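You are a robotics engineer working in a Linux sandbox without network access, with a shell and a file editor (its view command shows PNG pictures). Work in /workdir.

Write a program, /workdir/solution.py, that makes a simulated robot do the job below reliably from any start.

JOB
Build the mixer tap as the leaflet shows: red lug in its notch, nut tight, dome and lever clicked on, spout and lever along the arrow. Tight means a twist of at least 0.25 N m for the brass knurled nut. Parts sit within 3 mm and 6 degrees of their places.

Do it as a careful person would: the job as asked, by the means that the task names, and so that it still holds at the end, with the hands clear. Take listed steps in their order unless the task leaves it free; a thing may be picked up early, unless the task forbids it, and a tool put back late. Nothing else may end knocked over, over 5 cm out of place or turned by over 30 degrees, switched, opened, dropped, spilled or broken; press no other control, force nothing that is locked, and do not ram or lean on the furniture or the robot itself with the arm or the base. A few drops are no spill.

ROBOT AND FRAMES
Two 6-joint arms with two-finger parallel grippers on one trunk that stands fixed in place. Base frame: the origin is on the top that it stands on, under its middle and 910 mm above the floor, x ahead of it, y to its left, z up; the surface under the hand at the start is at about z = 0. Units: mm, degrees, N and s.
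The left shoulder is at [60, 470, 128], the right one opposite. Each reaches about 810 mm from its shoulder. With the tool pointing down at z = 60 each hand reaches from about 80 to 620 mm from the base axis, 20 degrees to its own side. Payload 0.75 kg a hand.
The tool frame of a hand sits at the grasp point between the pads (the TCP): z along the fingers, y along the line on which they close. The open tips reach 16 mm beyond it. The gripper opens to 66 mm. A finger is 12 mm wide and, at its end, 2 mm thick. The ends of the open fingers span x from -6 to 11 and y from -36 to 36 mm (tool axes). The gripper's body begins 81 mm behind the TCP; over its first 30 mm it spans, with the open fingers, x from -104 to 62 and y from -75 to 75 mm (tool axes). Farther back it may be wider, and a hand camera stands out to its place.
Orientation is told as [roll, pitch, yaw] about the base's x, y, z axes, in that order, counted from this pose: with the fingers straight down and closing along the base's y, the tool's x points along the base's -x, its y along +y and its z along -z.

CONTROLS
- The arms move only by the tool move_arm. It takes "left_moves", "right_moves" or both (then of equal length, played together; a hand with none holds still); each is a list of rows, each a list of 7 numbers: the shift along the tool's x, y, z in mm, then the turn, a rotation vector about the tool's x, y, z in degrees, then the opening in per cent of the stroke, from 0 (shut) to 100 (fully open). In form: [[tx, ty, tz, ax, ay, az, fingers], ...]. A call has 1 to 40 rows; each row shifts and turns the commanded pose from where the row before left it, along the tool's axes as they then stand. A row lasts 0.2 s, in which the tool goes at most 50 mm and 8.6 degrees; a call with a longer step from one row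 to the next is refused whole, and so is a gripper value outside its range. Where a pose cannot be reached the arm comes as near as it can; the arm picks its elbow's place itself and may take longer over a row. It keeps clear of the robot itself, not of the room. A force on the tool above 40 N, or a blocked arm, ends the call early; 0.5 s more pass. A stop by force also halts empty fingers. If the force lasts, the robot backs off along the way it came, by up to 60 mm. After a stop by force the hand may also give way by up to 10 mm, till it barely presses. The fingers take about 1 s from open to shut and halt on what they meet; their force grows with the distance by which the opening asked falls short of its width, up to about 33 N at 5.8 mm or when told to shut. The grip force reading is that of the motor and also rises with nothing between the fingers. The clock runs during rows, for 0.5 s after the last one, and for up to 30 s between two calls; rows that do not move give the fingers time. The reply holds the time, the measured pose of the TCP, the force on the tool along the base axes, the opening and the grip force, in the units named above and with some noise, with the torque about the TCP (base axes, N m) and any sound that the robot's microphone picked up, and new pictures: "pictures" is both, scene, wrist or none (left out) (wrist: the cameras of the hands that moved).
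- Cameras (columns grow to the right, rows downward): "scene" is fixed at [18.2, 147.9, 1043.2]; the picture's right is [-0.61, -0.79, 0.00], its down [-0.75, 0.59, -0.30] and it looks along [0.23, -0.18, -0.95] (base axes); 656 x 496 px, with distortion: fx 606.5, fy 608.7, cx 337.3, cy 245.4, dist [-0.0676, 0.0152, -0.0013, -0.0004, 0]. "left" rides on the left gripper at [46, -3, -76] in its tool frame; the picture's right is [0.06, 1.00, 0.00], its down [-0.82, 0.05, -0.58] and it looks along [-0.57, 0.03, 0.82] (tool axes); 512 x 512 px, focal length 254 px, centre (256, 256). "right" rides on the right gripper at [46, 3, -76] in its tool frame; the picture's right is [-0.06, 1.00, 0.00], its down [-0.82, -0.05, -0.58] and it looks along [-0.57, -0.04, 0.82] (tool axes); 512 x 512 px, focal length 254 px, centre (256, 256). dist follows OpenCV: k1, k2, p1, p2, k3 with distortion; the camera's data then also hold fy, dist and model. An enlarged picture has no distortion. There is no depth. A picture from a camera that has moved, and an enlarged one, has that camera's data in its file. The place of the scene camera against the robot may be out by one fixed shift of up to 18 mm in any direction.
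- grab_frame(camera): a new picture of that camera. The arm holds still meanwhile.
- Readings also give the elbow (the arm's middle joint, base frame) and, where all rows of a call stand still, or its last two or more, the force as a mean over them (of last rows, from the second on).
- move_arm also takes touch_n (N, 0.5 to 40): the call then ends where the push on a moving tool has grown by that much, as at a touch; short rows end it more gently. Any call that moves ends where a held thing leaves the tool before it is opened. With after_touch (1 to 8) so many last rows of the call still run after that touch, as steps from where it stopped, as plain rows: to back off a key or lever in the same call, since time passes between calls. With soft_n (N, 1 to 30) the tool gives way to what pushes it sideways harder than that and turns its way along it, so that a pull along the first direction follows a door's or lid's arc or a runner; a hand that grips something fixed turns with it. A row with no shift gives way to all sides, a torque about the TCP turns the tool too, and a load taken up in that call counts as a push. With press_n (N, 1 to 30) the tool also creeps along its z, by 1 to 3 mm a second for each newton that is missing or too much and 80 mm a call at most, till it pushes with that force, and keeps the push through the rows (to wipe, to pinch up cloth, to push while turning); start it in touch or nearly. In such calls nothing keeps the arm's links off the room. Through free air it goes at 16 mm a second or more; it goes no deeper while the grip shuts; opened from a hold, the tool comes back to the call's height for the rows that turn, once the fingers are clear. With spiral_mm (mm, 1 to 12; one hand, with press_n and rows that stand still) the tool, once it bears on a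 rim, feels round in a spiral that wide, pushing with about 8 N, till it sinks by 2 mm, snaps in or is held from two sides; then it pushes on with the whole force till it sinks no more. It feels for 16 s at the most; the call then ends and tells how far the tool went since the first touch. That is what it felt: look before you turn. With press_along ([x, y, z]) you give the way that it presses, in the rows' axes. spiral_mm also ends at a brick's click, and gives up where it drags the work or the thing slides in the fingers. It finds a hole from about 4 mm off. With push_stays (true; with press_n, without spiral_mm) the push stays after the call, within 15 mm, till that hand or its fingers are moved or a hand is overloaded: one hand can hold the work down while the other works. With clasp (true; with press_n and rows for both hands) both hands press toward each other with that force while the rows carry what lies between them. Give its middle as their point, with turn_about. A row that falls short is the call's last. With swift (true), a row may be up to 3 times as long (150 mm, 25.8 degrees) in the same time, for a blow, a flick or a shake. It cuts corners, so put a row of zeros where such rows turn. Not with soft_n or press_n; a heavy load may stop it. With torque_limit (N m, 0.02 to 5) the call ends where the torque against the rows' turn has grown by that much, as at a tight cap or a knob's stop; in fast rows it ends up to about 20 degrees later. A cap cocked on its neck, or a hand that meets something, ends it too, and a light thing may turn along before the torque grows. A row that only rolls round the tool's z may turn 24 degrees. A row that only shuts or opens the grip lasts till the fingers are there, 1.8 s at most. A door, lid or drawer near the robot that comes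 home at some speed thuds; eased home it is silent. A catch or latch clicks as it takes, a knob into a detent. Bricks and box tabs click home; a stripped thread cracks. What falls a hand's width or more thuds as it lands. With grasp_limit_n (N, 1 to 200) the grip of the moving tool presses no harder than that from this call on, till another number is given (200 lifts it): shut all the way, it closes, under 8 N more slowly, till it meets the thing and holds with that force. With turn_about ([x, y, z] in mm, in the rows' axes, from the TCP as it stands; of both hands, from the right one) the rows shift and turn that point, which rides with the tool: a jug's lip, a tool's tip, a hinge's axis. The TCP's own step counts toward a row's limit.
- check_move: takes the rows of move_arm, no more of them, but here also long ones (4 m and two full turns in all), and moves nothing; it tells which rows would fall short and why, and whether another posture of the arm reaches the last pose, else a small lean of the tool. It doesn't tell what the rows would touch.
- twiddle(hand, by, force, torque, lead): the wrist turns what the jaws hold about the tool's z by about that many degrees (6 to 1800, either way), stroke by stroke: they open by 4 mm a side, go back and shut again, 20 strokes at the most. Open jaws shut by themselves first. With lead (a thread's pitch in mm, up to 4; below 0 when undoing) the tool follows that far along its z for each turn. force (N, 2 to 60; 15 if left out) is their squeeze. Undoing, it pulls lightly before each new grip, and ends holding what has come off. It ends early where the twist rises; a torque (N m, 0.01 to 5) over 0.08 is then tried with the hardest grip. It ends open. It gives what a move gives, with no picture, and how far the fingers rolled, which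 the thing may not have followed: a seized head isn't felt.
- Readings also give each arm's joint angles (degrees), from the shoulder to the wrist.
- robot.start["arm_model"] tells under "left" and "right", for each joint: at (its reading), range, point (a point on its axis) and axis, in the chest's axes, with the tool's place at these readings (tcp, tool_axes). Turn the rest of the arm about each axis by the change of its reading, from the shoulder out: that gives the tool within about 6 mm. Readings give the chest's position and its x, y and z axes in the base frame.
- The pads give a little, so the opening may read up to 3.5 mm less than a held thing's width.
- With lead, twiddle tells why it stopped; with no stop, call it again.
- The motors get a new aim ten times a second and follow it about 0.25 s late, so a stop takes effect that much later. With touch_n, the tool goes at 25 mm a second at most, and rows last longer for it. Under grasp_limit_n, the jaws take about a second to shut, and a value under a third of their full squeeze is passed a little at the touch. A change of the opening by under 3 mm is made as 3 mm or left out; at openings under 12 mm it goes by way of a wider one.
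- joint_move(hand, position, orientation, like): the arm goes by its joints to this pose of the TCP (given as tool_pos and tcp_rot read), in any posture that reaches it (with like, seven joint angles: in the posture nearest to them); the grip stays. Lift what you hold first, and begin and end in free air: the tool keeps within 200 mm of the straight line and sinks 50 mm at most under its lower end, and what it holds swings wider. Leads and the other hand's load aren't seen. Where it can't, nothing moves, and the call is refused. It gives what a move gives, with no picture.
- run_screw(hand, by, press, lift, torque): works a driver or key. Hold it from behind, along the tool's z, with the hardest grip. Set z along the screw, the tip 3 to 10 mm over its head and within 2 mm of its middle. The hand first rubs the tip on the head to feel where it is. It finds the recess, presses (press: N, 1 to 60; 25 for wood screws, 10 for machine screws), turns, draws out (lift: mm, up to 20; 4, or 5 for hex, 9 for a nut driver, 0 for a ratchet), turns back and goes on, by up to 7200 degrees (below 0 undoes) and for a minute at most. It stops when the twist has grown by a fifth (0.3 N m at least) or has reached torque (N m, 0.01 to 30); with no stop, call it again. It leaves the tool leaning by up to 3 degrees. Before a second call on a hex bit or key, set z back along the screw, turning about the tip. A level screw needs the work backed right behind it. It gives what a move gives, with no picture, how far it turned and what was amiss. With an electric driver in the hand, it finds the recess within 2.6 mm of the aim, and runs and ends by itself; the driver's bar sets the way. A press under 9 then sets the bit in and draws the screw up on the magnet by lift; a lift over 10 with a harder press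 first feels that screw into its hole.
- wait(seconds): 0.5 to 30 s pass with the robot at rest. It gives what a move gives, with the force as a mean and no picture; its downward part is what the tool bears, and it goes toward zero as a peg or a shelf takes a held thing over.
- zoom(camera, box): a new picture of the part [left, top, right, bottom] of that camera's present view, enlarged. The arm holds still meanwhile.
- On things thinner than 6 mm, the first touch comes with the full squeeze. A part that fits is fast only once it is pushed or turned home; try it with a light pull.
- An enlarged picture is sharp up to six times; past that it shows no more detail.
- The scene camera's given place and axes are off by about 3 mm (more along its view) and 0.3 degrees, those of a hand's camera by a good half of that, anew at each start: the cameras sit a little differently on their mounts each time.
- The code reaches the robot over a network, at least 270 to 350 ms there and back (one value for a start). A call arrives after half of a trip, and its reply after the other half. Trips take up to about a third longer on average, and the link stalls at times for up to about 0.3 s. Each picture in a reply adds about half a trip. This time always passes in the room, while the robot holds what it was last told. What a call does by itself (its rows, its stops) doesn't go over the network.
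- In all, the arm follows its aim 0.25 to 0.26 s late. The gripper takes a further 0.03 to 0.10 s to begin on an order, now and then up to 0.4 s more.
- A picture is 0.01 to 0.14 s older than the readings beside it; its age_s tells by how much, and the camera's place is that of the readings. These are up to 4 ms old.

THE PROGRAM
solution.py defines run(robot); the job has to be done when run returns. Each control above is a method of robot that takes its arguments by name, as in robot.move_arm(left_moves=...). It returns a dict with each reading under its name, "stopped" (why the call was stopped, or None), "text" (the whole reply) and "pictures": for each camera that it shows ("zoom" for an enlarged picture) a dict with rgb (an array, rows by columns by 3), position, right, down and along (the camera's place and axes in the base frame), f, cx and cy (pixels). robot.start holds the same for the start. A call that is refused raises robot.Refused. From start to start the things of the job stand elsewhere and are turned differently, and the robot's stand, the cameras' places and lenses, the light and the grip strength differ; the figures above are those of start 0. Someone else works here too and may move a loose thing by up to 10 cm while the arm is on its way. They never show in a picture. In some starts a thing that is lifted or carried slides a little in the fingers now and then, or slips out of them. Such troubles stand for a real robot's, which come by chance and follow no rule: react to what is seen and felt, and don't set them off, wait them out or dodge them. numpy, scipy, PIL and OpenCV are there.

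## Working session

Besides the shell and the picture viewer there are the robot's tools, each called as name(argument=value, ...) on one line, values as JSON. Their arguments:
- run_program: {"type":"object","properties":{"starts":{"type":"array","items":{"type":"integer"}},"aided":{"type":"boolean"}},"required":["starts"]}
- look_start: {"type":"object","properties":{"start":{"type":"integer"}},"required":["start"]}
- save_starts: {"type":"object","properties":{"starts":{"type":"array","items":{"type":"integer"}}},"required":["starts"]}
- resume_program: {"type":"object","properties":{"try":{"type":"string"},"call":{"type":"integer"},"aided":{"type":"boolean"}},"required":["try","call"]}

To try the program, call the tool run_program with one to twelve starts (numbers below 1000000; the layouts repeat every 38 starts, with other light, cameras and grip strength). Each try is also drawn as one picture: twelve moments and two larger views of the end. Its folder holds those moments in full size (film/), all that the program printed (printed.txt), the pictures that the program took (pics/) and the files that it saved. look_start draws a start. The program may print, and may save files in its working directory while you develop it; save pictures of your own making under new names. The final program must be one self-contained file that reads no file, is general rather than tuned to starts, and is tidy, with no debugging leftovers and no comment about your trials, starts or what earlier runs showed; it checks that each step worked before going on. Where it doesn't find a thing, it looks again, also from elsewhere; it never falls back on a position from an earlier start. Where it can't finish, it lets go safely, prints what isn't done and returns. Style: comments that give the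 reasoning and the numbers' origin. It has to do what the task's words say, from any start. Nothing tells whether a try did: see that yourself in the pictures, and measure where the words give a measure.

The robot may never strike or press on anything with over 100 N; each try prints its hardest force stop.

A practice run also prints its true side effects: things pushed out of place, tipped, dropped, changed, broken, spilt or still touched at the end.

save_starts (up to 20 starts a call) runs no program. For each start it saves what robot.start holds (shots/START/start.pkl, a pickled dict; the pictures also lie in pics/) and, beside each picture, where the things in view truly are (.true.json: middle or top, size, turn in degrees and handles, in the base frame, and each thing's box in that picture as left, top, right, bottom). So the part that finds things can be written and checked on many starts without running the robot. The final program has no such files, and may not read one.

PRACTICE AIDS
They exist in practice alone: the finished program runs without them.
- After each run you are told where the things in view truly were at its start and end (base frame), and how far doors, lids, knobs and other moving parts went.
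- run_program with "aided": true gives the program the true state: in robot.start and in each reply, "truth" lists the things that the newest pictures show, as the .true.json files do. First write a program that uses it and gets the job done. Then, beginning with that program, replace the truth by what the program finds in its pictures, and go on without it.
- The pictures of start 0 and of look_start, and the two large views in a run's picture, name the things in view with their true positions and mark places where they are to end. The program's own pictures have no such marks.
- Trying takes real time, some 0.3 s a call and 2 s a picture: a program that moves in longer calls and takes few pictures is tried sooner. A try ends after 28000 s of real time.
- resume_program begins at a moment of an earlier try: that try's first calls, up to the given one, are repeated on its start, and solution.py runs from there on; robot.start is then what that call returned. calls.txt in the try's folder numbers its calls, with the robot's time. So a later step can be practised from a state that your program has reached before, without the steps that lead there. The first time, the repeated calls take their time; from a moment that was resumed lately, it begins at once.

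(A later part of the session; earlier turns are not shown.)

run_program(starts=[1140,1141,1142,1143,1144,1145])

```text
start 1140: the program ran to its end; ended at 914 s after 315 calls; force stops 0; side effects: none; picture: runs/085_start1140/film.png
truly, at the start (base frame, mm): tap body block middle [226.0, -31.0, 84.0], turned -19.0 degrees; tap cartridge middle [195.0, 138.0, 42.0], turned -85.0 degrees; swivel spout middle [295.0, -255.0, 34.0], turned 154.0 degrees; brass knurled nut middle [258.0, 241.0, 23.0], turned 177.0 degrees; chrome dome cover middle [295.0, 152.0, 36.0], turned 71.0 degrees; tap lever middle [344.0, 345.0, 28.0], turned 91.0 degrees; tap parts board middle [289.0, -15.0, 40.0], turned -91.0 degrees; tap leaflet middle [612.0, -30.0, 133.0], turned -98.0 degrees
truly, at the end (base frame, mm): tap body block middle [225.0, -34.0, 84.0], turned -18.0 degrees; tap cartridge middle [168.0, -17.0, 164.0], turned -23.0 degrees; swivel spout middle [250.0, -43.0, 133.0], turned -19.0 degrees; brass knurled nut middle [168.0, -16.0, 161.0], turned -140.0 degrees; chrome dome cover middle [168.0, -16.0, 157.0], turned 34.0 degrees; tap lever middle [205.0, -28.0, 205.0], turned -18.0 degrees
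The nut is tight at 0.55 N m.
The tap is built.

start 1141: the program ran to its end; ended at 927 s after 322 calls; force stops 0; side effects: none; picture: runs/085_start1141/film.png
truly, at the start (base frame, mm): tap body block middle [330.0, -11.0, 84.0], turned 6.0 degrees; tap cartridge middle [170.0, -59.0, 42.0], turned 93.0 degrees; swivel spout middle [256.0, -276.0, 27.0], turned -92.0 degrees; brass knurled nut middle [435.0, 355.0, 19.0], turned -5.0 degrees; chrome dome cover middle [132.0, 79.0, 33.0], turned -169.0 degrees; tap lever middle [322.0, 352.0, 19.0], turned -34.0 degrees; tap parts board middle [296.0, 0.0, 40.0], turned -90.0 degrees; tap leaflet middle [589.0, 30.0, 133.0], turned -86.0 degrees
truly, at the end (base frame, mm): tap body block middle [328.0, -8.0, 84.0], turned 5.0 degrees; tap cartridge middle [269.0, -15.0, 164.0], turned 5.0 degrees; swivel spout middle [354.0, -7.0, 133.0], turned 4.0 degrees; brass knurled nut middle [268.0, -13.0, 161.0], turned -156.0 degrees; chrome dome cover middle [268.0, -13.0, 157.0], turned 136.0 degrees; tap lever middle [306.0, -10.0, 205.0], turned 6.0 degrees
The nut is tight at 0.55 N m.
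The tap is built.

start 1142: the program ran to its end; ended at 1094 s after 402 calls; force stops 0; side effects: none; picture: runs/085_start1142/film.png
truly, at the start (base frame, mm): tap body block middle [311.0, -44.0, 84.0], turned 130.0 degrees; tap cartridge middle [137.0, 216.0, 42.0], turned 67.0 degrees; swivel spout middle [315.0, -331.0, 25.0], turned -67.0 degrees; brass knurled nut middle [272.0, 260.0, 23.0], turned -61.0 degrees; chrome dome cover middle [321.0, 180.0, 36.0], turned -168.0 degrees; tap lever middle [388.0, 283.0, 28.0], turned 156.0 degrees; tap parts board middle [285.0, -31.0, 40.0], turned -87.0 degrees; tap leaflet middle [587.0, 4.0, 133.0], turned -95.0 degrees
truly, at the end (base frame, mm): tap body block middle [319.0, -41.0, 84.0], turned 132.0 degrees; swivel spout middle [302.0, -21.0, 133.0], turned 132.0 degrees; chrome dome cover middle [359.0, -85.0, 157.0], turned -63.0 degrees; tap lever middle [334.0, -57.0, 205.0], turned 132.0 degrees
The nut is tight at 0.58 N m.
The tap is built.

start 1143: the program ran to its end; ended at 909 s after 333 calls; force stops 0; side effects: none; picture: runs/085_start1143/film.png
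truly, at the start (base frame, mm): tap body block middle [202.0, -11.0, 84.0], turned -16.0 degrees; tap cartridge middle [143.0, 239.0, 42.0], turned -71.0 degrees; swivel spout middle [255.0, -177.0, 67.0], turned -1.0 degrees; brass knurled nut middle [248.0, 340.0, 23.0], turned 142.0 degrees; chrome dome cover middle [159.0, 359.0, 36.0], turned -164.0 degrees; tap lever middle [340.0, 247.0, 28.0], turned -93.0 degrees; tap parts board middle [255.0, 23.0, 40.0], turned -91.0 degrees; tap leaflet middle [598.0, -81.0, 133.0], turned -89.0 degrees
truly, at the end (base frame, mm): tap body block middle [194.0, -7.0, 84.0], turned -17.0 degrees; tap cartridge middle [136.0, 8.0, 164.0], turned -16.0 degrees; swivel spout middle [219.0, -14.0, 133.0], turned -16.0 degrees; brass knurled nut middle [136.0, 10.0, 161.0], turned 14.0 degrees; chrome dome cover middle [136.0, 10.0, 157.0], turned -105.0 degrees; tap lever middle [173.0, -1.0, 205.0], turned -16.0 degrees
The nut is tight at 0.51 N m.
The tap is built.

start 1144: the program ran to its end; ended at 1089 s after 395 calls; force stops 0; side effects: none; picture: runs/085_start1144/film.png
truly, at the start (base frame, mm): tap body block middle [226.0, -80.0, 84.0], turned -178.0 degrees; tap cartridge middle [318.0, 94.0, 42.0], turned -14.0 degrees; swivel spout middle [273.0, -244.0, 33.0], turned 168.0 degrees; brass knurled nut middle [393.0, 350.0, 19.0], turned -12.0 degrees; chrome dome cover middle [279.0, 181.0, 36.0], turned -86.0 degrees; tap lever middle [230.0, 386.0, 19.0], turned -17.0 degrees; tap parts board middle [288.0, -14.0, 40.0], turned -86.0 degrees; tap leaflet middle [595.0, -3.0, 133.0], turned -82.0 degrees
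truly, at the end (base frame, mm): tap body block middle [229.0, -80.0, 84.0], turned -178.0 degrees; tap cartridge middle [290.0, -77.0, 164.0], turned -178.0 degrees; swivel spout middle [204.0, -79.0, 133.0], turned -179.0 degrees; brass knurled nut middle [289.0, -78.0, 161.0], turned -173.0 degrees; chrome dome cover middle [289.0, -78.0, 157.0], turned -99.0 degrees; tap lever middle [252.0, -79.0, 205.0], turned -179.0 degrees
The nut is tight at 0.51 N m.
Trying again: stopped in row 18 (left hand): the held thing left the tool; the commanded pose is now the measured one.
The lever is not in the fingers.
The tap is built.

start 1145: the program ran to its end; ended at 1032 s after 395 calls; force stops 0; side effects: none; picture: runs/085_start1145/film.png
truly, at the start (base frame, mm): tap body block middle [308.0, 5.0, 84.0], turned -151.0 degrees; tap cartridge middle [94.0, 307.0, 16.0], turned -93.0 degrees; swivel spout middle [272.0, -270.0, 30.0], turned 16.0 degrees; brass knurled nut middle [227.0, 360.0, 22.0], turned -127.0 degrees; chrome dome cover middle [299.0, 209.0, 36.0], turned -89.0 degrees; tap lever middle [350.0, 305.0, 28.0], turned 16.0 degrees; tap parts board middle [296.0, 14.0, 40.0], turned -89.0 degrees; tap leaflet middle [567.0, -132.0, 133.0], turned -91.0 degrees
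truly, at the end (base frame, mm): tap body block middle [313.0, 1.0, 84.0], turned -152.0 degrees; tap cartridge middle [366.0, 30.0, 164.0], turned -152.0 degrees; swivel spout middle [291.0, -12.0, 133.0], turned -152.0 degrees; brass knurled nut middle [366.0, 29.0, 161.0], turned 81.0 degrees; chrome dome cover middle [366.0, 29.0, 157.0], turned -92.0 degrees; tap lever middle [333.0, 12.0, 205.0], turned -154.0 degrees
The nut is tight at 0.52 N m.
The tap is built.
```

```bash
cd /workdir && md5sum solution.py dev/final_v8.py
```

```text
e432a237b4304f6676bf75d4b9e18c8f  solution.py
e432a237b4304f6676bf75d4b9e18c8f  dev/final_v8.py
```

run_program(starts=[1146,1147,1148,1149,1150,1151])

```text
start 1146: the program ran to its end; ended at 1023 s after 372 calls; force stops 0; side effects: none; picture: runs/086_start1146/film.png
truly, at the start (base frame, mm): tap body block middle [218.0, 26.0, 84.0], turned -23.0 degrees; tap cartridge middle [226.0, 185.0, 42.0], turned -92.0 degrees; swivel spout middle [307.0, -290.0, 30.0], turned 174.0 degrees; brass knurled nut middle [197.0, 324.0, 23.0], turned -85.0 degrees; chrome dome cover middle [104.0, 329.0, 33.0], turned -121.0 degrees; tap lever middle [343.0, 255.0, 28.0], turned 64.0 degrees; tap parts board middle [251.0, -2.0, 40.0], turned -90.0 degrees; tap leaflet middle [566.0, -10.0, 133.0], turned -91.0 degrees
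truly, at the end (base frame, mm): tap body block middle [218.0, 21.0, 84.0], turned -22.0 degrees; swivel spout middle [242.0, 14.0, 133.0], turned -21.0 degrees; chrome dome cover middle [162.0, 44.0, 157.0], turned -53.0 degrees; tap lever middle [197.0, 30.0, 205.0], turned -22.0 degrees
Trying again: stopped in row 5 (right hand): the held thing left the tool; the commanded pose is now the measured one.
The spout is not in the fingers.
Trying again: stopped in row 25 (right hand): the held thing left the tool; the commanded pose is now the measured one.
The spout is not in the fingers.
The nut is tight at 0.54 N m.
The tap is built.

start 1147: the program ran to its end; ended at 972 s after 352 calls; force stops 0; side effects: none; picture: runs/086_start1147/film.png
truly, at the start (base frame, mm): tap body block middle [256.0, 0.0, 84.0], turned -90.0 degrees; tap cartridge middle [78.0, 126.0, 18.0], turned 94.0 degrees; swivel spout middle [238.0, -264.0, 29.0], turned -141.0 degrees; brass knurled nut middle [279.0, 294.0, 23.0], turned -169.0 degrees; chrome dome cover middle [301.0, 195.0, 36.0], turned -90.0 degrees; tap lever middle [222.0, 376.0, 19.0], turned 171.0 degrees; tap parts board middle [296.0, 0.0, 40.0], turned -90.0 degrees; tap leaflet middle [611.0, -32.0, 133.0], turned -82.0 degrees
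truly, at the end (base frame, mm): tap body block middle [258.0, -2.0, 84.0], turned -90.0 degrees; tap cartridge middle [257.0, 58.0, 164.0], turned -90.0 degrees; swivel spout middle [256.0, -28.0, 133.0], turned -91.0 degrees; chrome dome cover middle [258.0, 58.0, 157.0], turned -106.0 degrees; tap lever middle [259.0, 20.0, 205.0], turned -89.0 degrees
Trying again: stopped in row 13 (left hand): the held thing left the tool; the commanded pose is now the measured one.
The cartridge is not in the fingers.
The nut is tight at 0.57 N m.
The tap is built.

start 1148: the program ran to its end; ended at 958 s after 359 calls; force stops 0; side effects: none; picture: runs/086_start1148/film.png
truly, at the start (base frame, mm): tap body block middle [291.0, 25.0, 84.0], turned 3.0 degrees; tap cartridge middle [192.0, 220.0, 42.0], turned 84.0 degrees; swivel spout middle [289.0, -304.0, 26.0], turned 99.0 degrees; brass knurled nut middle [278.0, 250.0, 23.0], turned 39.0 degrees; chrome dome cover middle [178.0, -105.0, 36.0], turned 5.0 degrees; tap lever middle [271.0, 335.0, 14.0], turned 1.0 degrees; tap leaflet middle [604.0, -84.0, 133.0], turned -86.0 degrees; tap parts board middle [263.0, -28.0, 40.0], turned -97.0 degrees
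truly, at the end (base frame, mm): tap body block middle [291.0, 21.0, 84.0], turned 4.0 degrees; tap cartridge middle [231.0, 16.0, 164.0], turned 3.0 degrees; swivel spout middle [317.0, 23.0, 133.0], turned 4.0 degrees; brass knurled nut middle [231.0, 17.0, 161.0], turned 27.0 degrees; chrome dome cover middle [231.0, 17.0, 157.0], turned 40.0 degrees; tap lever middle [269.0, 20.0, 205.0], turned 4.0 degrees
Trying again: stopped in row 6 (left hand): the held thing left the tool; the commanded pose is now the measured one.
The nut is not in the fingers.
The nut is tight at 0.51 N m.
The tap is built.

start 1149: the program ran to its end; ended at 968 s after 351 calls; force stops 0; side effects: none; picture: runs/086_start1149/film.png
truly, at the start (base frame, mm): tap body block middle [223.0, 34.0, 84.0], turned -173.0 degrees; tap cartridge middle [156.0, 369.0, 33.0], turned 48.0 degrees; swivel spout middle [302.0, -253.0, 30.0], turned 100.0 degrees; brass knurled nut middle [265.0, 341.0, 20.0], turned 81.0 degrees; chrome dome cover middle [161.0, 240.0, 36.0], turned -16.0 degrees; tap lever middle [433.0, 285.0, 28.0], turned 35.0 degrees; tap parts board middle [271.0, -12.0, 40.0], turned -94.0 degrees; tap leaflet middle [603.0, -72.0, 133.0], turned -95.0 degrees
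truly, at the end (base frame, mm): tap body block middle [230.0, 29.0, 84.0], turned -176.0 degrees; swivel spout middle [204.0, 24.0, 133.0], turned -174.0 degrees; chrome dome cover middle [290.0, 33.0, 157.0], turned -11.0 degrees; tap lever middle [252.0, 29.0, 205.0], turned -175.0 degrees
The nut is tight at 0.51 N m.
Trying again: the lever is not where it should be.
The tap is built.

start 1150: the program ran to its end; ended at 1112 s after 387 calls; force stops 0; side effects: none; picture: runs/086_start1150/film.png
truly, at the start (base frame, mm): tap body block middle [277.0, -82.0, 84.0], turned 61.0 degrees; tap cartridge middle [184.0, 117.0, 42.0], turned -111.0 degrees; swivel spout middle [230.0, -308.0, 30.0], turned -14.0 degrees; brass knurled nut middle [223.0, 298.0, 19.0], turned -91.0 degrees; chrome dome cover middle [283.0, 111.0, 36.0], turned 89.0 degrees; tap lever middle [338.0, 367.0, 19.0], turned 121.0 degrees; tap parts board middle [296.0, -62.0, 40.0], turned -90.0 degrees; tap leaflet middle [597.0, -78.0, 133.0], turned -102.0 degrees
truly, at the end (base frame, mm): tap body block middle [276.0, -79.0, 84.0], turned 60.0 degrees; tap cartridge middle [248.0, -132.0, 164.0], turned 59.0 degrees; swivel spout middle [289.0, -56.0, 133.0], turned 60.0 degrees; brass knurled nut middle [246.0, -131.0, 161.0], turned 96.0 degrees; chrome dome cover middle [246.0, -131.0, 157.0], turned 104.0 degrees; tap lever middle [266.0, -98.0, 205.0], turned 59.0 degrees
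The nut is tight at 0.53 N m.
The tap is built.

start 1151: the program ran to its end; ended at 1119 s after 399 calls; force stops 0; side effects: none; picture: runs/086_start1151/film.png
truly, at the start (base frame, mm): tap body block middle [226.0, -52.0, 84.0], turned 38.0 degrees; tap cartridge middle [88.0, 196.0, 17.0], turned -90.0 degrees; swivel spout middle [326.0, -283.0, 30.0], turned 28.0 degrees; brass knurled nut middle [242.0, 372.0, 14.0], turned -128.0 degrees; chrome dome cover middle [339.0, 138.0, 36.0], turned -15.0 degrees; tap lever middle [363.0, 397.0, 19.0], turned 64.0 degrees; tap parts board middle [290.0, -26.0, 40.0], turned -92.0 degrees; tap leaflet middle [599.0, 81.0, 133.0], turned -81.0 degrees
truly, at the end (base frame, mm): tap body block middle [222.0, -48.0, 84.0], turned 35.0 degrees; tap cartridge middle [174.0, -84.0, 164.0], turned 38.0 degrees; swivel spout middle [244.0, -34.0, 133.0], turned 35.0 degrees; chrome dome cover middle [173.0, -83.0, 157.0], turned -81.0 degrees; tap lever middle [204.0, -61.0, 205.0], turned 35.0 degrees
Trying again: stopped in row 7 (left hand): the held thing left the tool; the commanded pose is now the measured one.
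The nut is not in the fingers.
Trying again: the fingers meet something short of the nut.
The nut is tight at 0.51 N m.
The tap is built.
```

```bash
cd /workdir && md5sum solution.py dev/final_v8.py
```

```text
e432a237b4304f6676bf75d4b9e18c8f  solution.py
e432a237b4304f6676bf75d4b9e18c8f  dev/final_v8.py
```

run_program(starts=[1152,1153,1154,1155,1156,1157])

```text
start 1152: the program ran to its end; ended at 940 s after 334 calls; force stops 0; side effects: none; picture: runs/087_start1152/film.png
truly, at the start (base frame, mm): tap body block middle [201.0, 4.0, 84.0], turned -92.0 degrees; tap cartridge middle [58.0, 135.0, 16.0], turned -100.0 degrees; swivel spout middle [285.0, -242.0, 30.0], turned -13.0 degrees; brass knurled nut middle [279.0, 269.0, 23.0], turned 134.0 degrees; chrome dome cover middle [280.0, 171.0, 36.0], turned 179.0 degrees; tap lever middle [352.0, 294.0, 28.0], turned 87.0 degrees; tap parts board middle [241.0, 2.0, 40.0], turned -92.0 degrees; tap leaflet middle [555.0, 12.0, 133.0], turned -83.0 degrees
truly, at the end (base frame, mm): tap body block middle [204.0, -1.0, 84.0], turned -93.0 degrees; tap cartridge middle [206.0, 58.0, 164.0], turned -93.0 degrees; swivel spout middle [203.0, -27.0, 133.0], turned -93.0 degrees; brass knurled nut middle [208.0, 58.0, 161.0], turned -168.0 degrees; chrome dome cover middle [208.0, 58.0, 157.0], turned 161.0 degrees; tap lever middle [205.0, 20.0, 205.0], turned -94.0 degrees
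The nut is tight at 0.53 N m.
The tap is built.

start 1153: the program ran to its end; ended at 991 s after 355 calls; force stops 0; side effects: none; picture: runs/087_start1153/film.png
truly, at the start (base frame, mm): tap body block middle [297.0, 7.0, 84.0], turned -18.0 degrees; tap cartridge middle [281.0, 172.0, 42.0], turned 44.0 degrees; swivel spout middle [289.0, -200.0, 67.0], turned -2.0 degrees; brass knurled nut middle [297.0, 290.0, 23.0], turned -3.0 degrees; chrome dome cover middle [163.0, 291.0, 36.0], turned 82.0 degrees; tap lever middle [437.0, 307.0, 28.0], turned -64.0 degrees; tap parts board middle [291.0, 0.0, 40.0], turned -92.0 degrees; tap leaflet middle [589.0, -48.0, 133.0], turned -93.0 degrees
truly, at the end (base frame, mm): tap body block middle [297.0, 6.0, 84.0], turned -18.0 degrees; tap cartridge middle [239.0, 23.0, 164.0], turned -19.0 degrees; swivel spout middle [321.0, -1.0, 133.0], turned -17.0 degrees; chrome dome cover middle [239.0, 24.0, 157.0], turned 79.0 degrees; tap lever middle [276.0, 12.0, 205.0], turned -19.0 degrees
Trying again: the cartridge is not where it should be.
The nut is tight at 0.52 N m.
The tap is built.

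start 1154: the program ran to its end; ended at 940 s after 357 calls; force stops 0; side effects: none; picture: runs/087_start1154/film.png
truly, at the start (base frame, mm): tap body block middle [290.0, 28.0, 84.0], turned -180.0 degrees; tap cartridge middle [174.0, 222.0, 42.0], turned -89.0 degrees; swivel spout middle [325.0, -190.0, 30.0], turned 119.0 degrees; brass knurled nut middle [335.0, 261.0, 23.0], turned -65.0 degrees; chrome dome cover middle [153.0, 359.0, 32.0], turned -68.0 degrees; tap lever middle [451.0, 281.0, 28.0], turned -16.0 degrees; tap parts board middle [293.0, 12.0, 40.0], turned -91.0 degrees; tap leaflet middle [590.0, -26.0, 133.0], turned -94.0 degrees
truly, at the end (base frame, mm): tap body block middle [296.0, 35.0, 84.0], turned -178.0 degrees; tap cartridge middle [356.0, 39.0, 164.0], turned -178.0 degrees; swivel spout middle [270.0, 35.0, 133.0], turned -178.0 degrees; brass knurled nut middle [356.0, 37.0, 161.0], turned 170.0 degrees; chrome dome cover middle [356.0, 37.0, 157.0], turned 177.0 degrees; tap lever middle [318.0, 36.0, 205.0], turned -178.0 degrees
The nut is tight at 0.53 N m.
The tap is built.

start 1155: the program ran to its end; ended at 1330 s after 491 calls; force stops 0; side effects: none; picture: runs/087_start1155/film.png
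truly, at the start (base frame, mm): tap body block middle [248.0, -47.0, 84.0], turned -94.0 degrees; tap cartridge middle [163.0, 149.0, 42.0], turned -100.0 degrees; swivel spout middle [248.0, -325.0, 27.0], turned -103.0 degrees; brass knurled nut middle [288.0, 210.0, 23.0], turned 16.0 degrees; chrome dome cover middle [139.0, 230.0, 33.0], turned 15.0 degrees; tap lever middle [323.0, 306.0, 13.0], turned -11.0 degrees; tap parts board middle [288.0, -49.0, 40.0], turned -94.0 degrees; tap leaflet middle [606.0, 4.0, 133.0], turned -87.0 degrees
truly, at the end (base frame, mm): tap body block middle [250.0, -47.0, 84.0], turned -94.0 degrees; tap cartridge middle [253.0, 13.0, 164.0], turned -100.0 degrees; swivel spout middle [248.0, -73.0, 133.0], turned -94.0 degrees; brass knurled nut middle [254.0, 13.0, 161.0], turned 142.0 degrees; chrome dome cover middle [254.0, 13.0, 157.0], turned 58.0 degrees; tap lever middle [251.0, -26.0, 205.0], turned -95.0 degrees
Trying again: the robot keeps its arm from going there.
Trying again: the robot keeps its arm from going there.
Trying again: the robot keeps its arm from going there.
Trying again: the robot keeps its arm from going there.
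Trying again: the robot keeps its arm from going there.
Trying again: the robot keeps its arm from going there.
Trying again: the robot keeps its arm from going there.
Trying again: the robot keeps its arm from going there.
Trying again: the robot keeps its arm from going there.
Trying again: the robot keeps its arm from going there.
Trying again: the robot keeps its arm from going there.
Trying again: the nut is not where it should be.
The nut is tight at 0.57 N m.
The tap is built.

start 1156: the program ran to its end; ended at 1102 s after 403 calls; force stops 0; side effects: none; picture: runs/087_start1156/film.png
truly, at the start (base frame, mm): tap body block middle [198.0, 45.0, 84.0], turned 173.0 degrees; tap cartridge middle [258.0, -106.0, 42.0], turned -14.0 degrees; swivel spout middle [273.0, -266.0, 25.0], turned 96.0 degrees; brass knurled nut middle [170.0, 261.0, 23.0], turned 16.0 degrees; chrome dome cover middle [242.0, 205.0, 36.0], turned -88.0 degrees; tap lever middle [336.0, 307.0, 28.0], turned -120.0 degrees; tap parts board middle [245.0, 10.0, 40.0], turned -88.0 degrees; tap leaflet middle [564.0, 26.0, 133.0], turned -95.0 degrees
truly, at the end (base frame, mm): tap body block middle [204.0, 38.0, 84.0], turned 171.0 degrees; swivel spout middle [179.0, 43.0, 133.0], turned 170.0 degrees; brass knurled nut middle [263.0, 28.0, 161.0], turned 6.0 degrees; chrome dome cover middle [263.0, 28.0, 157.0], turned -96.0 degrees; tap lever middle [226.0, 34.0, 205.0], turned 170.0 degrees
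The nut is tight at 0.55 N m.
The tap is built.

start 1157: the program ran to its end; ended at 1078 s after 375 calls; force stops 0; side effects: none; picture: runs/087_start1157/film.png
truly, at the start (base frame, mm): tap body block middle [244.0, -17.0, 84.0], turned -90.0 degrees; tap cartridge middle [148.0, 270.0, 42.0], turned -156.0 degrees; swivel spout middle [177.0, -191.0, 29.0], turned 178.0 degrees; brass knurled nut middle [255.0, 282.0, 23.0], turned -89.0 degrees; chrome dome cover middle [315.0, 163.0, 36.0], turned -60.0 degrees; tap lever middle [376.0, 284.0, 28.0], turned 19.0 degrees; tap parts board middle [284.0, -17.0, 40.0], turned -90.0 degrees; tap leaflet middle [563.0, -12.0, 133.0], turned -90.0 degrees
truly, at the end (base frame, mm): tap body block middle [247.0, -18.0, 84.0], turned -91.0 degrees; tap cartridge middle [247.0, 42.0, 164.0], turned -96.0 degrees; swivel spout middle [247.0, -44.0, 133.0], turned -91.0 degrees; brass knurled nut middle [248.0, 42.0, 161.0], turned 79.0 degrees; chrome dome cover middle [248.0, 42.0, 157.0], turned -78.0 degrees; tap lever middle [248.0, 3.0, 205.0], turned -91.0 degrees
The nut is tight at 0.52 N m.
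The tap is built.
```

```bash
cd /workdir && cat src/e_parts.py && sed -n 1,148p src/k_job.py
```

```text
# ---------------------------------------------------------------------------------------------
# The parts, as measured in enlarged pictures from several sides. Each has its origin in the
# middle of its underside and its z along the tap's axis; arrow, spout and blade point along x.
# ---------------------------------------------------------------------------------------------
def dot(x, y, z, radius):
    return Wire([(x, y, z) + radius * heading(a) for a in range(0, 361, 45)], 2.0, face=Z)


ARROW = [(x, y - 45.4, 0) for x, y in ((115.5, -3.8), (145, -3.8), (145, -13.7), (165.5, 0),
                                       (145, 13.7), (145, 3.8), (115.5, 3.8), (115.5, -3.8))]
TUBE = shift(26, 0, 28.3) @ turn(Y, 90 - 24.9)  # the spout's tube runs along this z
BLADE = shift(22, 0, 22.2) @ turn(Y, -12.1) @ shift(z=-2.6)  # the lever's blade runs along this x
NOZZLE = 185.3  # from the ring's axis
SHEET = turn(Y, 28)  # the leaflet leans back
SHAPES = {
    # The block's origin is on its top, under the brass body; the notch looks along -y.
    "block": [Box((-60, -80, -36.5), (180, 80, 0)), Wire(ARROW, 1.5, face=Z),
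              Lathe([(29, 0, .5), (29, 7.2, .7), (27.5, 8.6, .5), (22, 8.61, .5)]),
              Lathe([(22, 8.6, 0), (22, 16.6, .8), (22, 52.8, .8), (22, 64, .3), (21, 65, .5),
                     (21, 92.2, .7), (20.2, 93, .3)],
                    [(0, 8.6, 0), (0, 64.2, 0), (19, 64.21, .5), (19, 93, 1)])],
    "spout": [Lathe([(27.2, 0, 1), (27.2, 54, 1)], [(22.7, 0, 1.2), (22.7, 54, 1.2)], outline=.7),
              Lathe([(9.7, 0, 0), (9.7, 162, 0)], at=TUBE, outline=.7),
              Lathe([(11.4, 69.5, .8), (11.4, 77.2, .4), (12.7, 79.2, .4), (12.7, 112.7, .8),
                     (9.6, 115.7, .8)], at=shift(NOZZLE), outline=.7)],
    # Barrel with its blue foot, collar, square stem, red lug and the red stripe over it.
    "cartridge": [Lathe([(17.6, 0, .7), (17.6, 12, 1.5), (17.6, 39, .3), (16.6, 40, .3)]),
                  Lathe([(12.1, 40, .6), (12.1, 47.2, .3), (11.3, 48, .3)]),
                  Box((-4.5, -4.5, 48), (4.5, 4.5, 65.2), 1.2),
                  Box((-3.5, -21, 21.5), (3.5, -17, 27.8), 1.5),
                  Box((-2, -17.9, 27.8), (2, -12, 40.3), 1.5)],
    "nut": [Lathe([(24.2, 0, 1), (24.35, 27.4, .6), (23.75, 28, 1)],
                  [(21.9, 0, 1), (21.9, 24.5, 0), (13.45, 24.51, .6), (13.45, 27.5, .7),
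                   (13.95, 28, 1)], outline=.7)],
    "dome": [Lathe([(27.6, 0, .7), (27.5, 44, 0), (27.3, 46.2, 0), (23.5, 52.6, 0), (16.01, 54.5, 0)],
                   [(25.3, 0, 1), (25.3, 41.5, 0), (16, 49.5, .6), (16, 54.5, 1.5)], outline=.7)],
    "lever": [Lathe([(22.5, 0, .7), (22.5, 20.9, 1), (19.5, 24, .6)], outline=.4),
              Box((0, -9, -2.6), (76.4, 9, 2.6), at=BLADE),
              dot(8, 5, 24, 2.35), dot(8, -5, 24, 2.35)],
    # The leaflet with its printed grid; and the room that is kept for it, with that under its
    # fold, 25 mm wider on either side.
    "leaflet": [Box((0, -210, 0), (3, 210, 300), at=SHEET)]
    + [Wire(carry(SHEET, [(0, y, 8), (0, y, 272)])) for y in range(-200, 201, 100)]
    + [Wire(carry(SHEET, [(0, -200, z), (0, 200, z)])) for z in (8, 140, 272)],
    "leaflet's room": [Box((-5, -235, 0), (3, 235, 300), at=SHEET), Box((45, -235, 0), (190, 235, 90))],
    "post": [Box((-20, -20, 0), (20, 20, 68))],  # of the spout's rest
}
ROUND = ("cartridge", "nut", "dome")
SKINS = {name: skin_of(shapes) for name, shapes in SHAPES.items()}
BLOCK_TOP = 66.0


# ---------------------------------------------------------------------------------------------
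# The job
# ---------------------------------------------------------------------------------------------
# The leaflet's order, and the heights of each part's origin over the block's top: clear of all
# that is on the tap (the arm sags by 7 mm under the spout), meeting the rim that it has to pass,
# resting loosely, and home.
Seat = namedtuple("Seat", "clear meets rests home")
SEATS = {"spout": Seat(100, 93, 11, 9), "cartridge": Seat(93, 93, 64.6, 64.6),
         "nut": Seat(130.6, 93, 85.9, 81.2), "dome": Seat(130.6, 109, 65.5, 63.5),
         "lever": Seat(130.6, 130.6, 121.5, 120)}
HEADED = ("spout", "cartridge", "lever")  # these end in line with the block
PITCH = 1.5
TIGHT = 0.5  # N m: twice what is asked, as the reading carries up to 0.2 of the joints' friction
TAP_TOP = [(x, y, z) for x in (-40, 40) for y in (-40, 40) for z in (0, 110)]


class Job(Bench):
    """Builds the tap. Each step is chosen from what was last seen, so that a slip or a thing that
    has been moved only means looking again."""

    def __init__(self, robot):
        super().__init__(robot)
        self.fast = set()  # the parts that have clicked, and the nut once it is tight
        self.set_aside = set()  # the parts that have been moved to a better pose
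        self.tries = 0  # steps spent on the present part
        self.last_seen = None  # where the part in hand was when it went missing
        self.by_tips = False  # whether a grip has just failed to click the part on
        self.attempt = None  # the hand and its pose with which the present step took its part

    def on_axis(self, z, angle=0.0):
        return self.poses["block"] @ shift(z=z) @ turn(Z, angle)

    def held(self, hand):
        """The held part's pose in the block's axes."""
        return inv(self.poses["block"]) @ hand.pose @ hand.hold

    def press(self, hand, newtons, rows, **options):
        hand.press(-self.poses["block"][:3, 2], newtons, rows, **options)
        log('  press', newtons, options, untwist(self.held(hand)), txt(hand))  #DBG
        self.check_grip(hand)

    # -- looking --------------------------------------------------------------------------------
    def refit(self, hand, name, pose, mm, degrees):
        """A part's pose from one picture, with the hand staying where it is."""
        points = carry(pose, skin_of(SHAPES[name][:1]) if name == "spout" else SKINS[name])
        if name == "spout":
            points = np.vstack([points, carry(pose @ TUBE, [(0, 0, 45)])])
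        view = hand.look(points, 4 + mm)
        others = placed(self.tap(name), self.poses["block"])
        starts = [(1, 0), (3, 0)] + [(2, angle) for angle in (-30, -15, 15, 30) if name == "lever"]
        gripped = frame(GRIPS[name][1] * Z)
        fits = [fit_shape(SHAPES[name], [view], pose @ turn(Z, angle), doubt(mm * k, degrees * k, gripped),
                          reach=4 * k, others=others, guesses=60 * k) for k, angle in starts]
        fit = max(fits, key=lambda fit: fit.score + 0.08 * (fit is fits[0]))  # the expected pose is favoured
        # A held part may have slid down, or swung about the line on which the fingers close. Its true
        # pose then fits by 0.4 or more, while the expected one may still catch 0.3 of the edges.
        if hand.load and fit.score < 0.45:
            pads = hand.pose @ frame(PADS)
            starts = [shift(z=-slid) @ pads @ turn(Y, swung) @ inv(pads) @ pose
                      for slid in (0, 14, 28) for swung in range(-64, 65, 16)]
            shifted = max((fit_shape(SHAPES[name], [view], start, doubt((5, 2, 5), (4, 8, 4), inv(start) @ pads),
                                     reach=10, others=others, guesses=80) for start in starts),
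                          key=lambda fit: fit.merit)
            log(' wide', name, fit.score, shifted.score, shifted.merit, untwist(inv(pads) @ shifted.pose @ inv(pose) @ pads))  #DBG
            if shifted.score > max(fit.score + 0.15, 0.35):
                fit = shifted
                fits.append(fit)  #DBG
        log(' refit', name, fit.score, round(fit.seen), fits.index(fit), untwist(inv(pose) @ fit.pose)); keep('refit ' + name, view, [(name, fit.pose)])  #DBG
        # Of the spout a hand on its tube sees little, but the opening already tells that it is there.
        if fit.score < (0.21 if hand.load == "spout" else FOUND):
            raise Missing(name)
        return fit.pose

    def refit_hold(self, hand):
        self.check_grip(hand)
        pose = self.refit(hand, hand.load, hand.pose @ hand.hold, 2, 3)
        hand.hold = inv(hand.pose) @ pose

    def refit_block(self, views, others, but=None, glimpse=False):
        """The arm's errors change a little with its posture, so the block is fitted anew in the
        posture in which it is worked on. A mere glimpse of it cannot tell that it is gone."""
        block = self.poses["block"]
        for wider in (1, 6):
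            cov = doubt(1, 0.5, inv(block) @ views[0].pose) + doubt(
                (1.5 * wider, 1.5 * wider, 0.5), (0.2, 0.2, 0.6 * wider))
            fit = fit_shape(self.tap(but), views, block, cov, reach=4.5 * wider, others=others,
                            guesses=40 * wider, slack=0.12 * len(views) ** 1.5)
            if fit.score > FOUND or glimpse:
                break
        log(' block', fit.score, round(fit.seen), wider, 'top moved', carry(inv(block) @ fit.pose, [0, 0, 93]) - [0, 0, 93], rotvec(inv(block) @ fit.pose))  #DBG
        [keep('block', view, [('block', fit.pose)] + [(n, fit.pose @ s) for n, s in self.seated.items() if n != but]) for view in views]  #DBG
        if fit.score > 0.2:
            self.set_block(fit.pose)
        elif not glimpse:
            raise Missing("block")

    def check(self, name):
        """Measures how a part sits on the tap, and forgets its place if it is not there."""
        believed = self.seated[name]
        long = name in ("spout", "lever")  # these are seen with their surroundings, in case they have swung
        points = [radius * heading(a) + z * Z for a in range(0, 360, 45)
                  for radius, z in ((45, 0), (85 if long else 45, believed[2, 3] + 65))]
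        views = self.close_views(carry(self.poses["block"], points), 215, ["block", *self.seated], 30)
        self.refit_block(views, placed(SHAPES[name], self.poses[name]), name)
        others = placed(self.tap(name), self.poses["block"])

        def best(starts):
            return max((fit_shape(SHAPES[name], views, start, doubt((1.5, 1.5, 4), (2.5, 2.5, 4)), reach=6,
                                  others=others, guesses=60, slack=0.3) for start in starts), key=lambda fit: fit.merit)

        home = SEATS[name].home
        heights = np.arange(home, max(believed[2, 3], home) + (45 if name == "spout" else 12), 8)
        fit = best([self.poses[name]] + [self.on_axis(z, yaw(believed)) for z in heights])
        if long and fit.weakest < 0.35:
            fit = best(fit.pose @ turn(Z, angle) for angle in range(0, 360, 6))
            fit = best([fit.pose] + [self.on_axis(z, yaw(inv(self.poses["block"]) @ fit.pose)) for z in heights])
        if name == "cartridge":
            start, red = lug_turned(views, fit.pose, others)
            log('  red', red, yaw(inv(fit.pose) @ start))  #DBG
            if red > 0.15:
                fit = fit_shape(SHAPES[name], views, start, doubt(1, (1, 1, 3)), reach=3, others=others, slack=0.3)
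        log('check', name, fit.score, fit.parts, untwist(inv(self.poses["block"]) @ fit.pose)); [keep('check ' + name, view, [(name, fit.pose)]) for view in views]  #DBG
        # The spout's ring has the dome's outline, so the dome must show better than the nut under it.
        under = name == "dome" and fit_shape(SHAPES["nut"], views, self.poses["nut"], doubt(1.5, 1.5), reach=3,
                                             others=placed(SHAPES["block"], self.poses["block"]), slack=0.3).score
        if fit.score < max(0.25, under):
            del self.poses[name], self.seated[name]
        else:
            self.note(name, fit.pose)
        if name == "spout" and name in self.seated:
            self.check_heading()

    def check_heading(self):
        """Measures the spout's heading to a degree, by its whole length. It has to be right before
        the click: after that the block turns sooner than the spout."""
        views = self.close_views(carry(self.poses["spout"], SKINS["spout"]), 270, ["spout"])
        self.refit_block(views, placed(SHAPES["spout"], self.poses["spout"]), "spout")
        others = placed(SHAPES["block"], self.poses["block"])
        fit = max((fit_shape(SHAPES["spout"], views, self.poses["spout"] @ turn(Z, angle), doubt(1, 1.5), reach=5,
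                             others=others, slack=0.3) for angle in range(-9, 10, 3)), key=lambda fit: fit.score)
        log('check heading', fit.score, fit.parts, untwist(inv(self.poses["block"]) @ fit.pose)); [keep('check spout', view, [('spout', fit.pose)]) for view in views]  #DBG
        if fit.score > FOUND:
            self.note("spout", fit.pose)
        else:  # from nearby, the bare body may pass for the ring
            del self.poses["spout"], self.seated["spout"]

    def note(self, name, pose):
        """Takes down a part's pose, and whether that is on the tap."""
```

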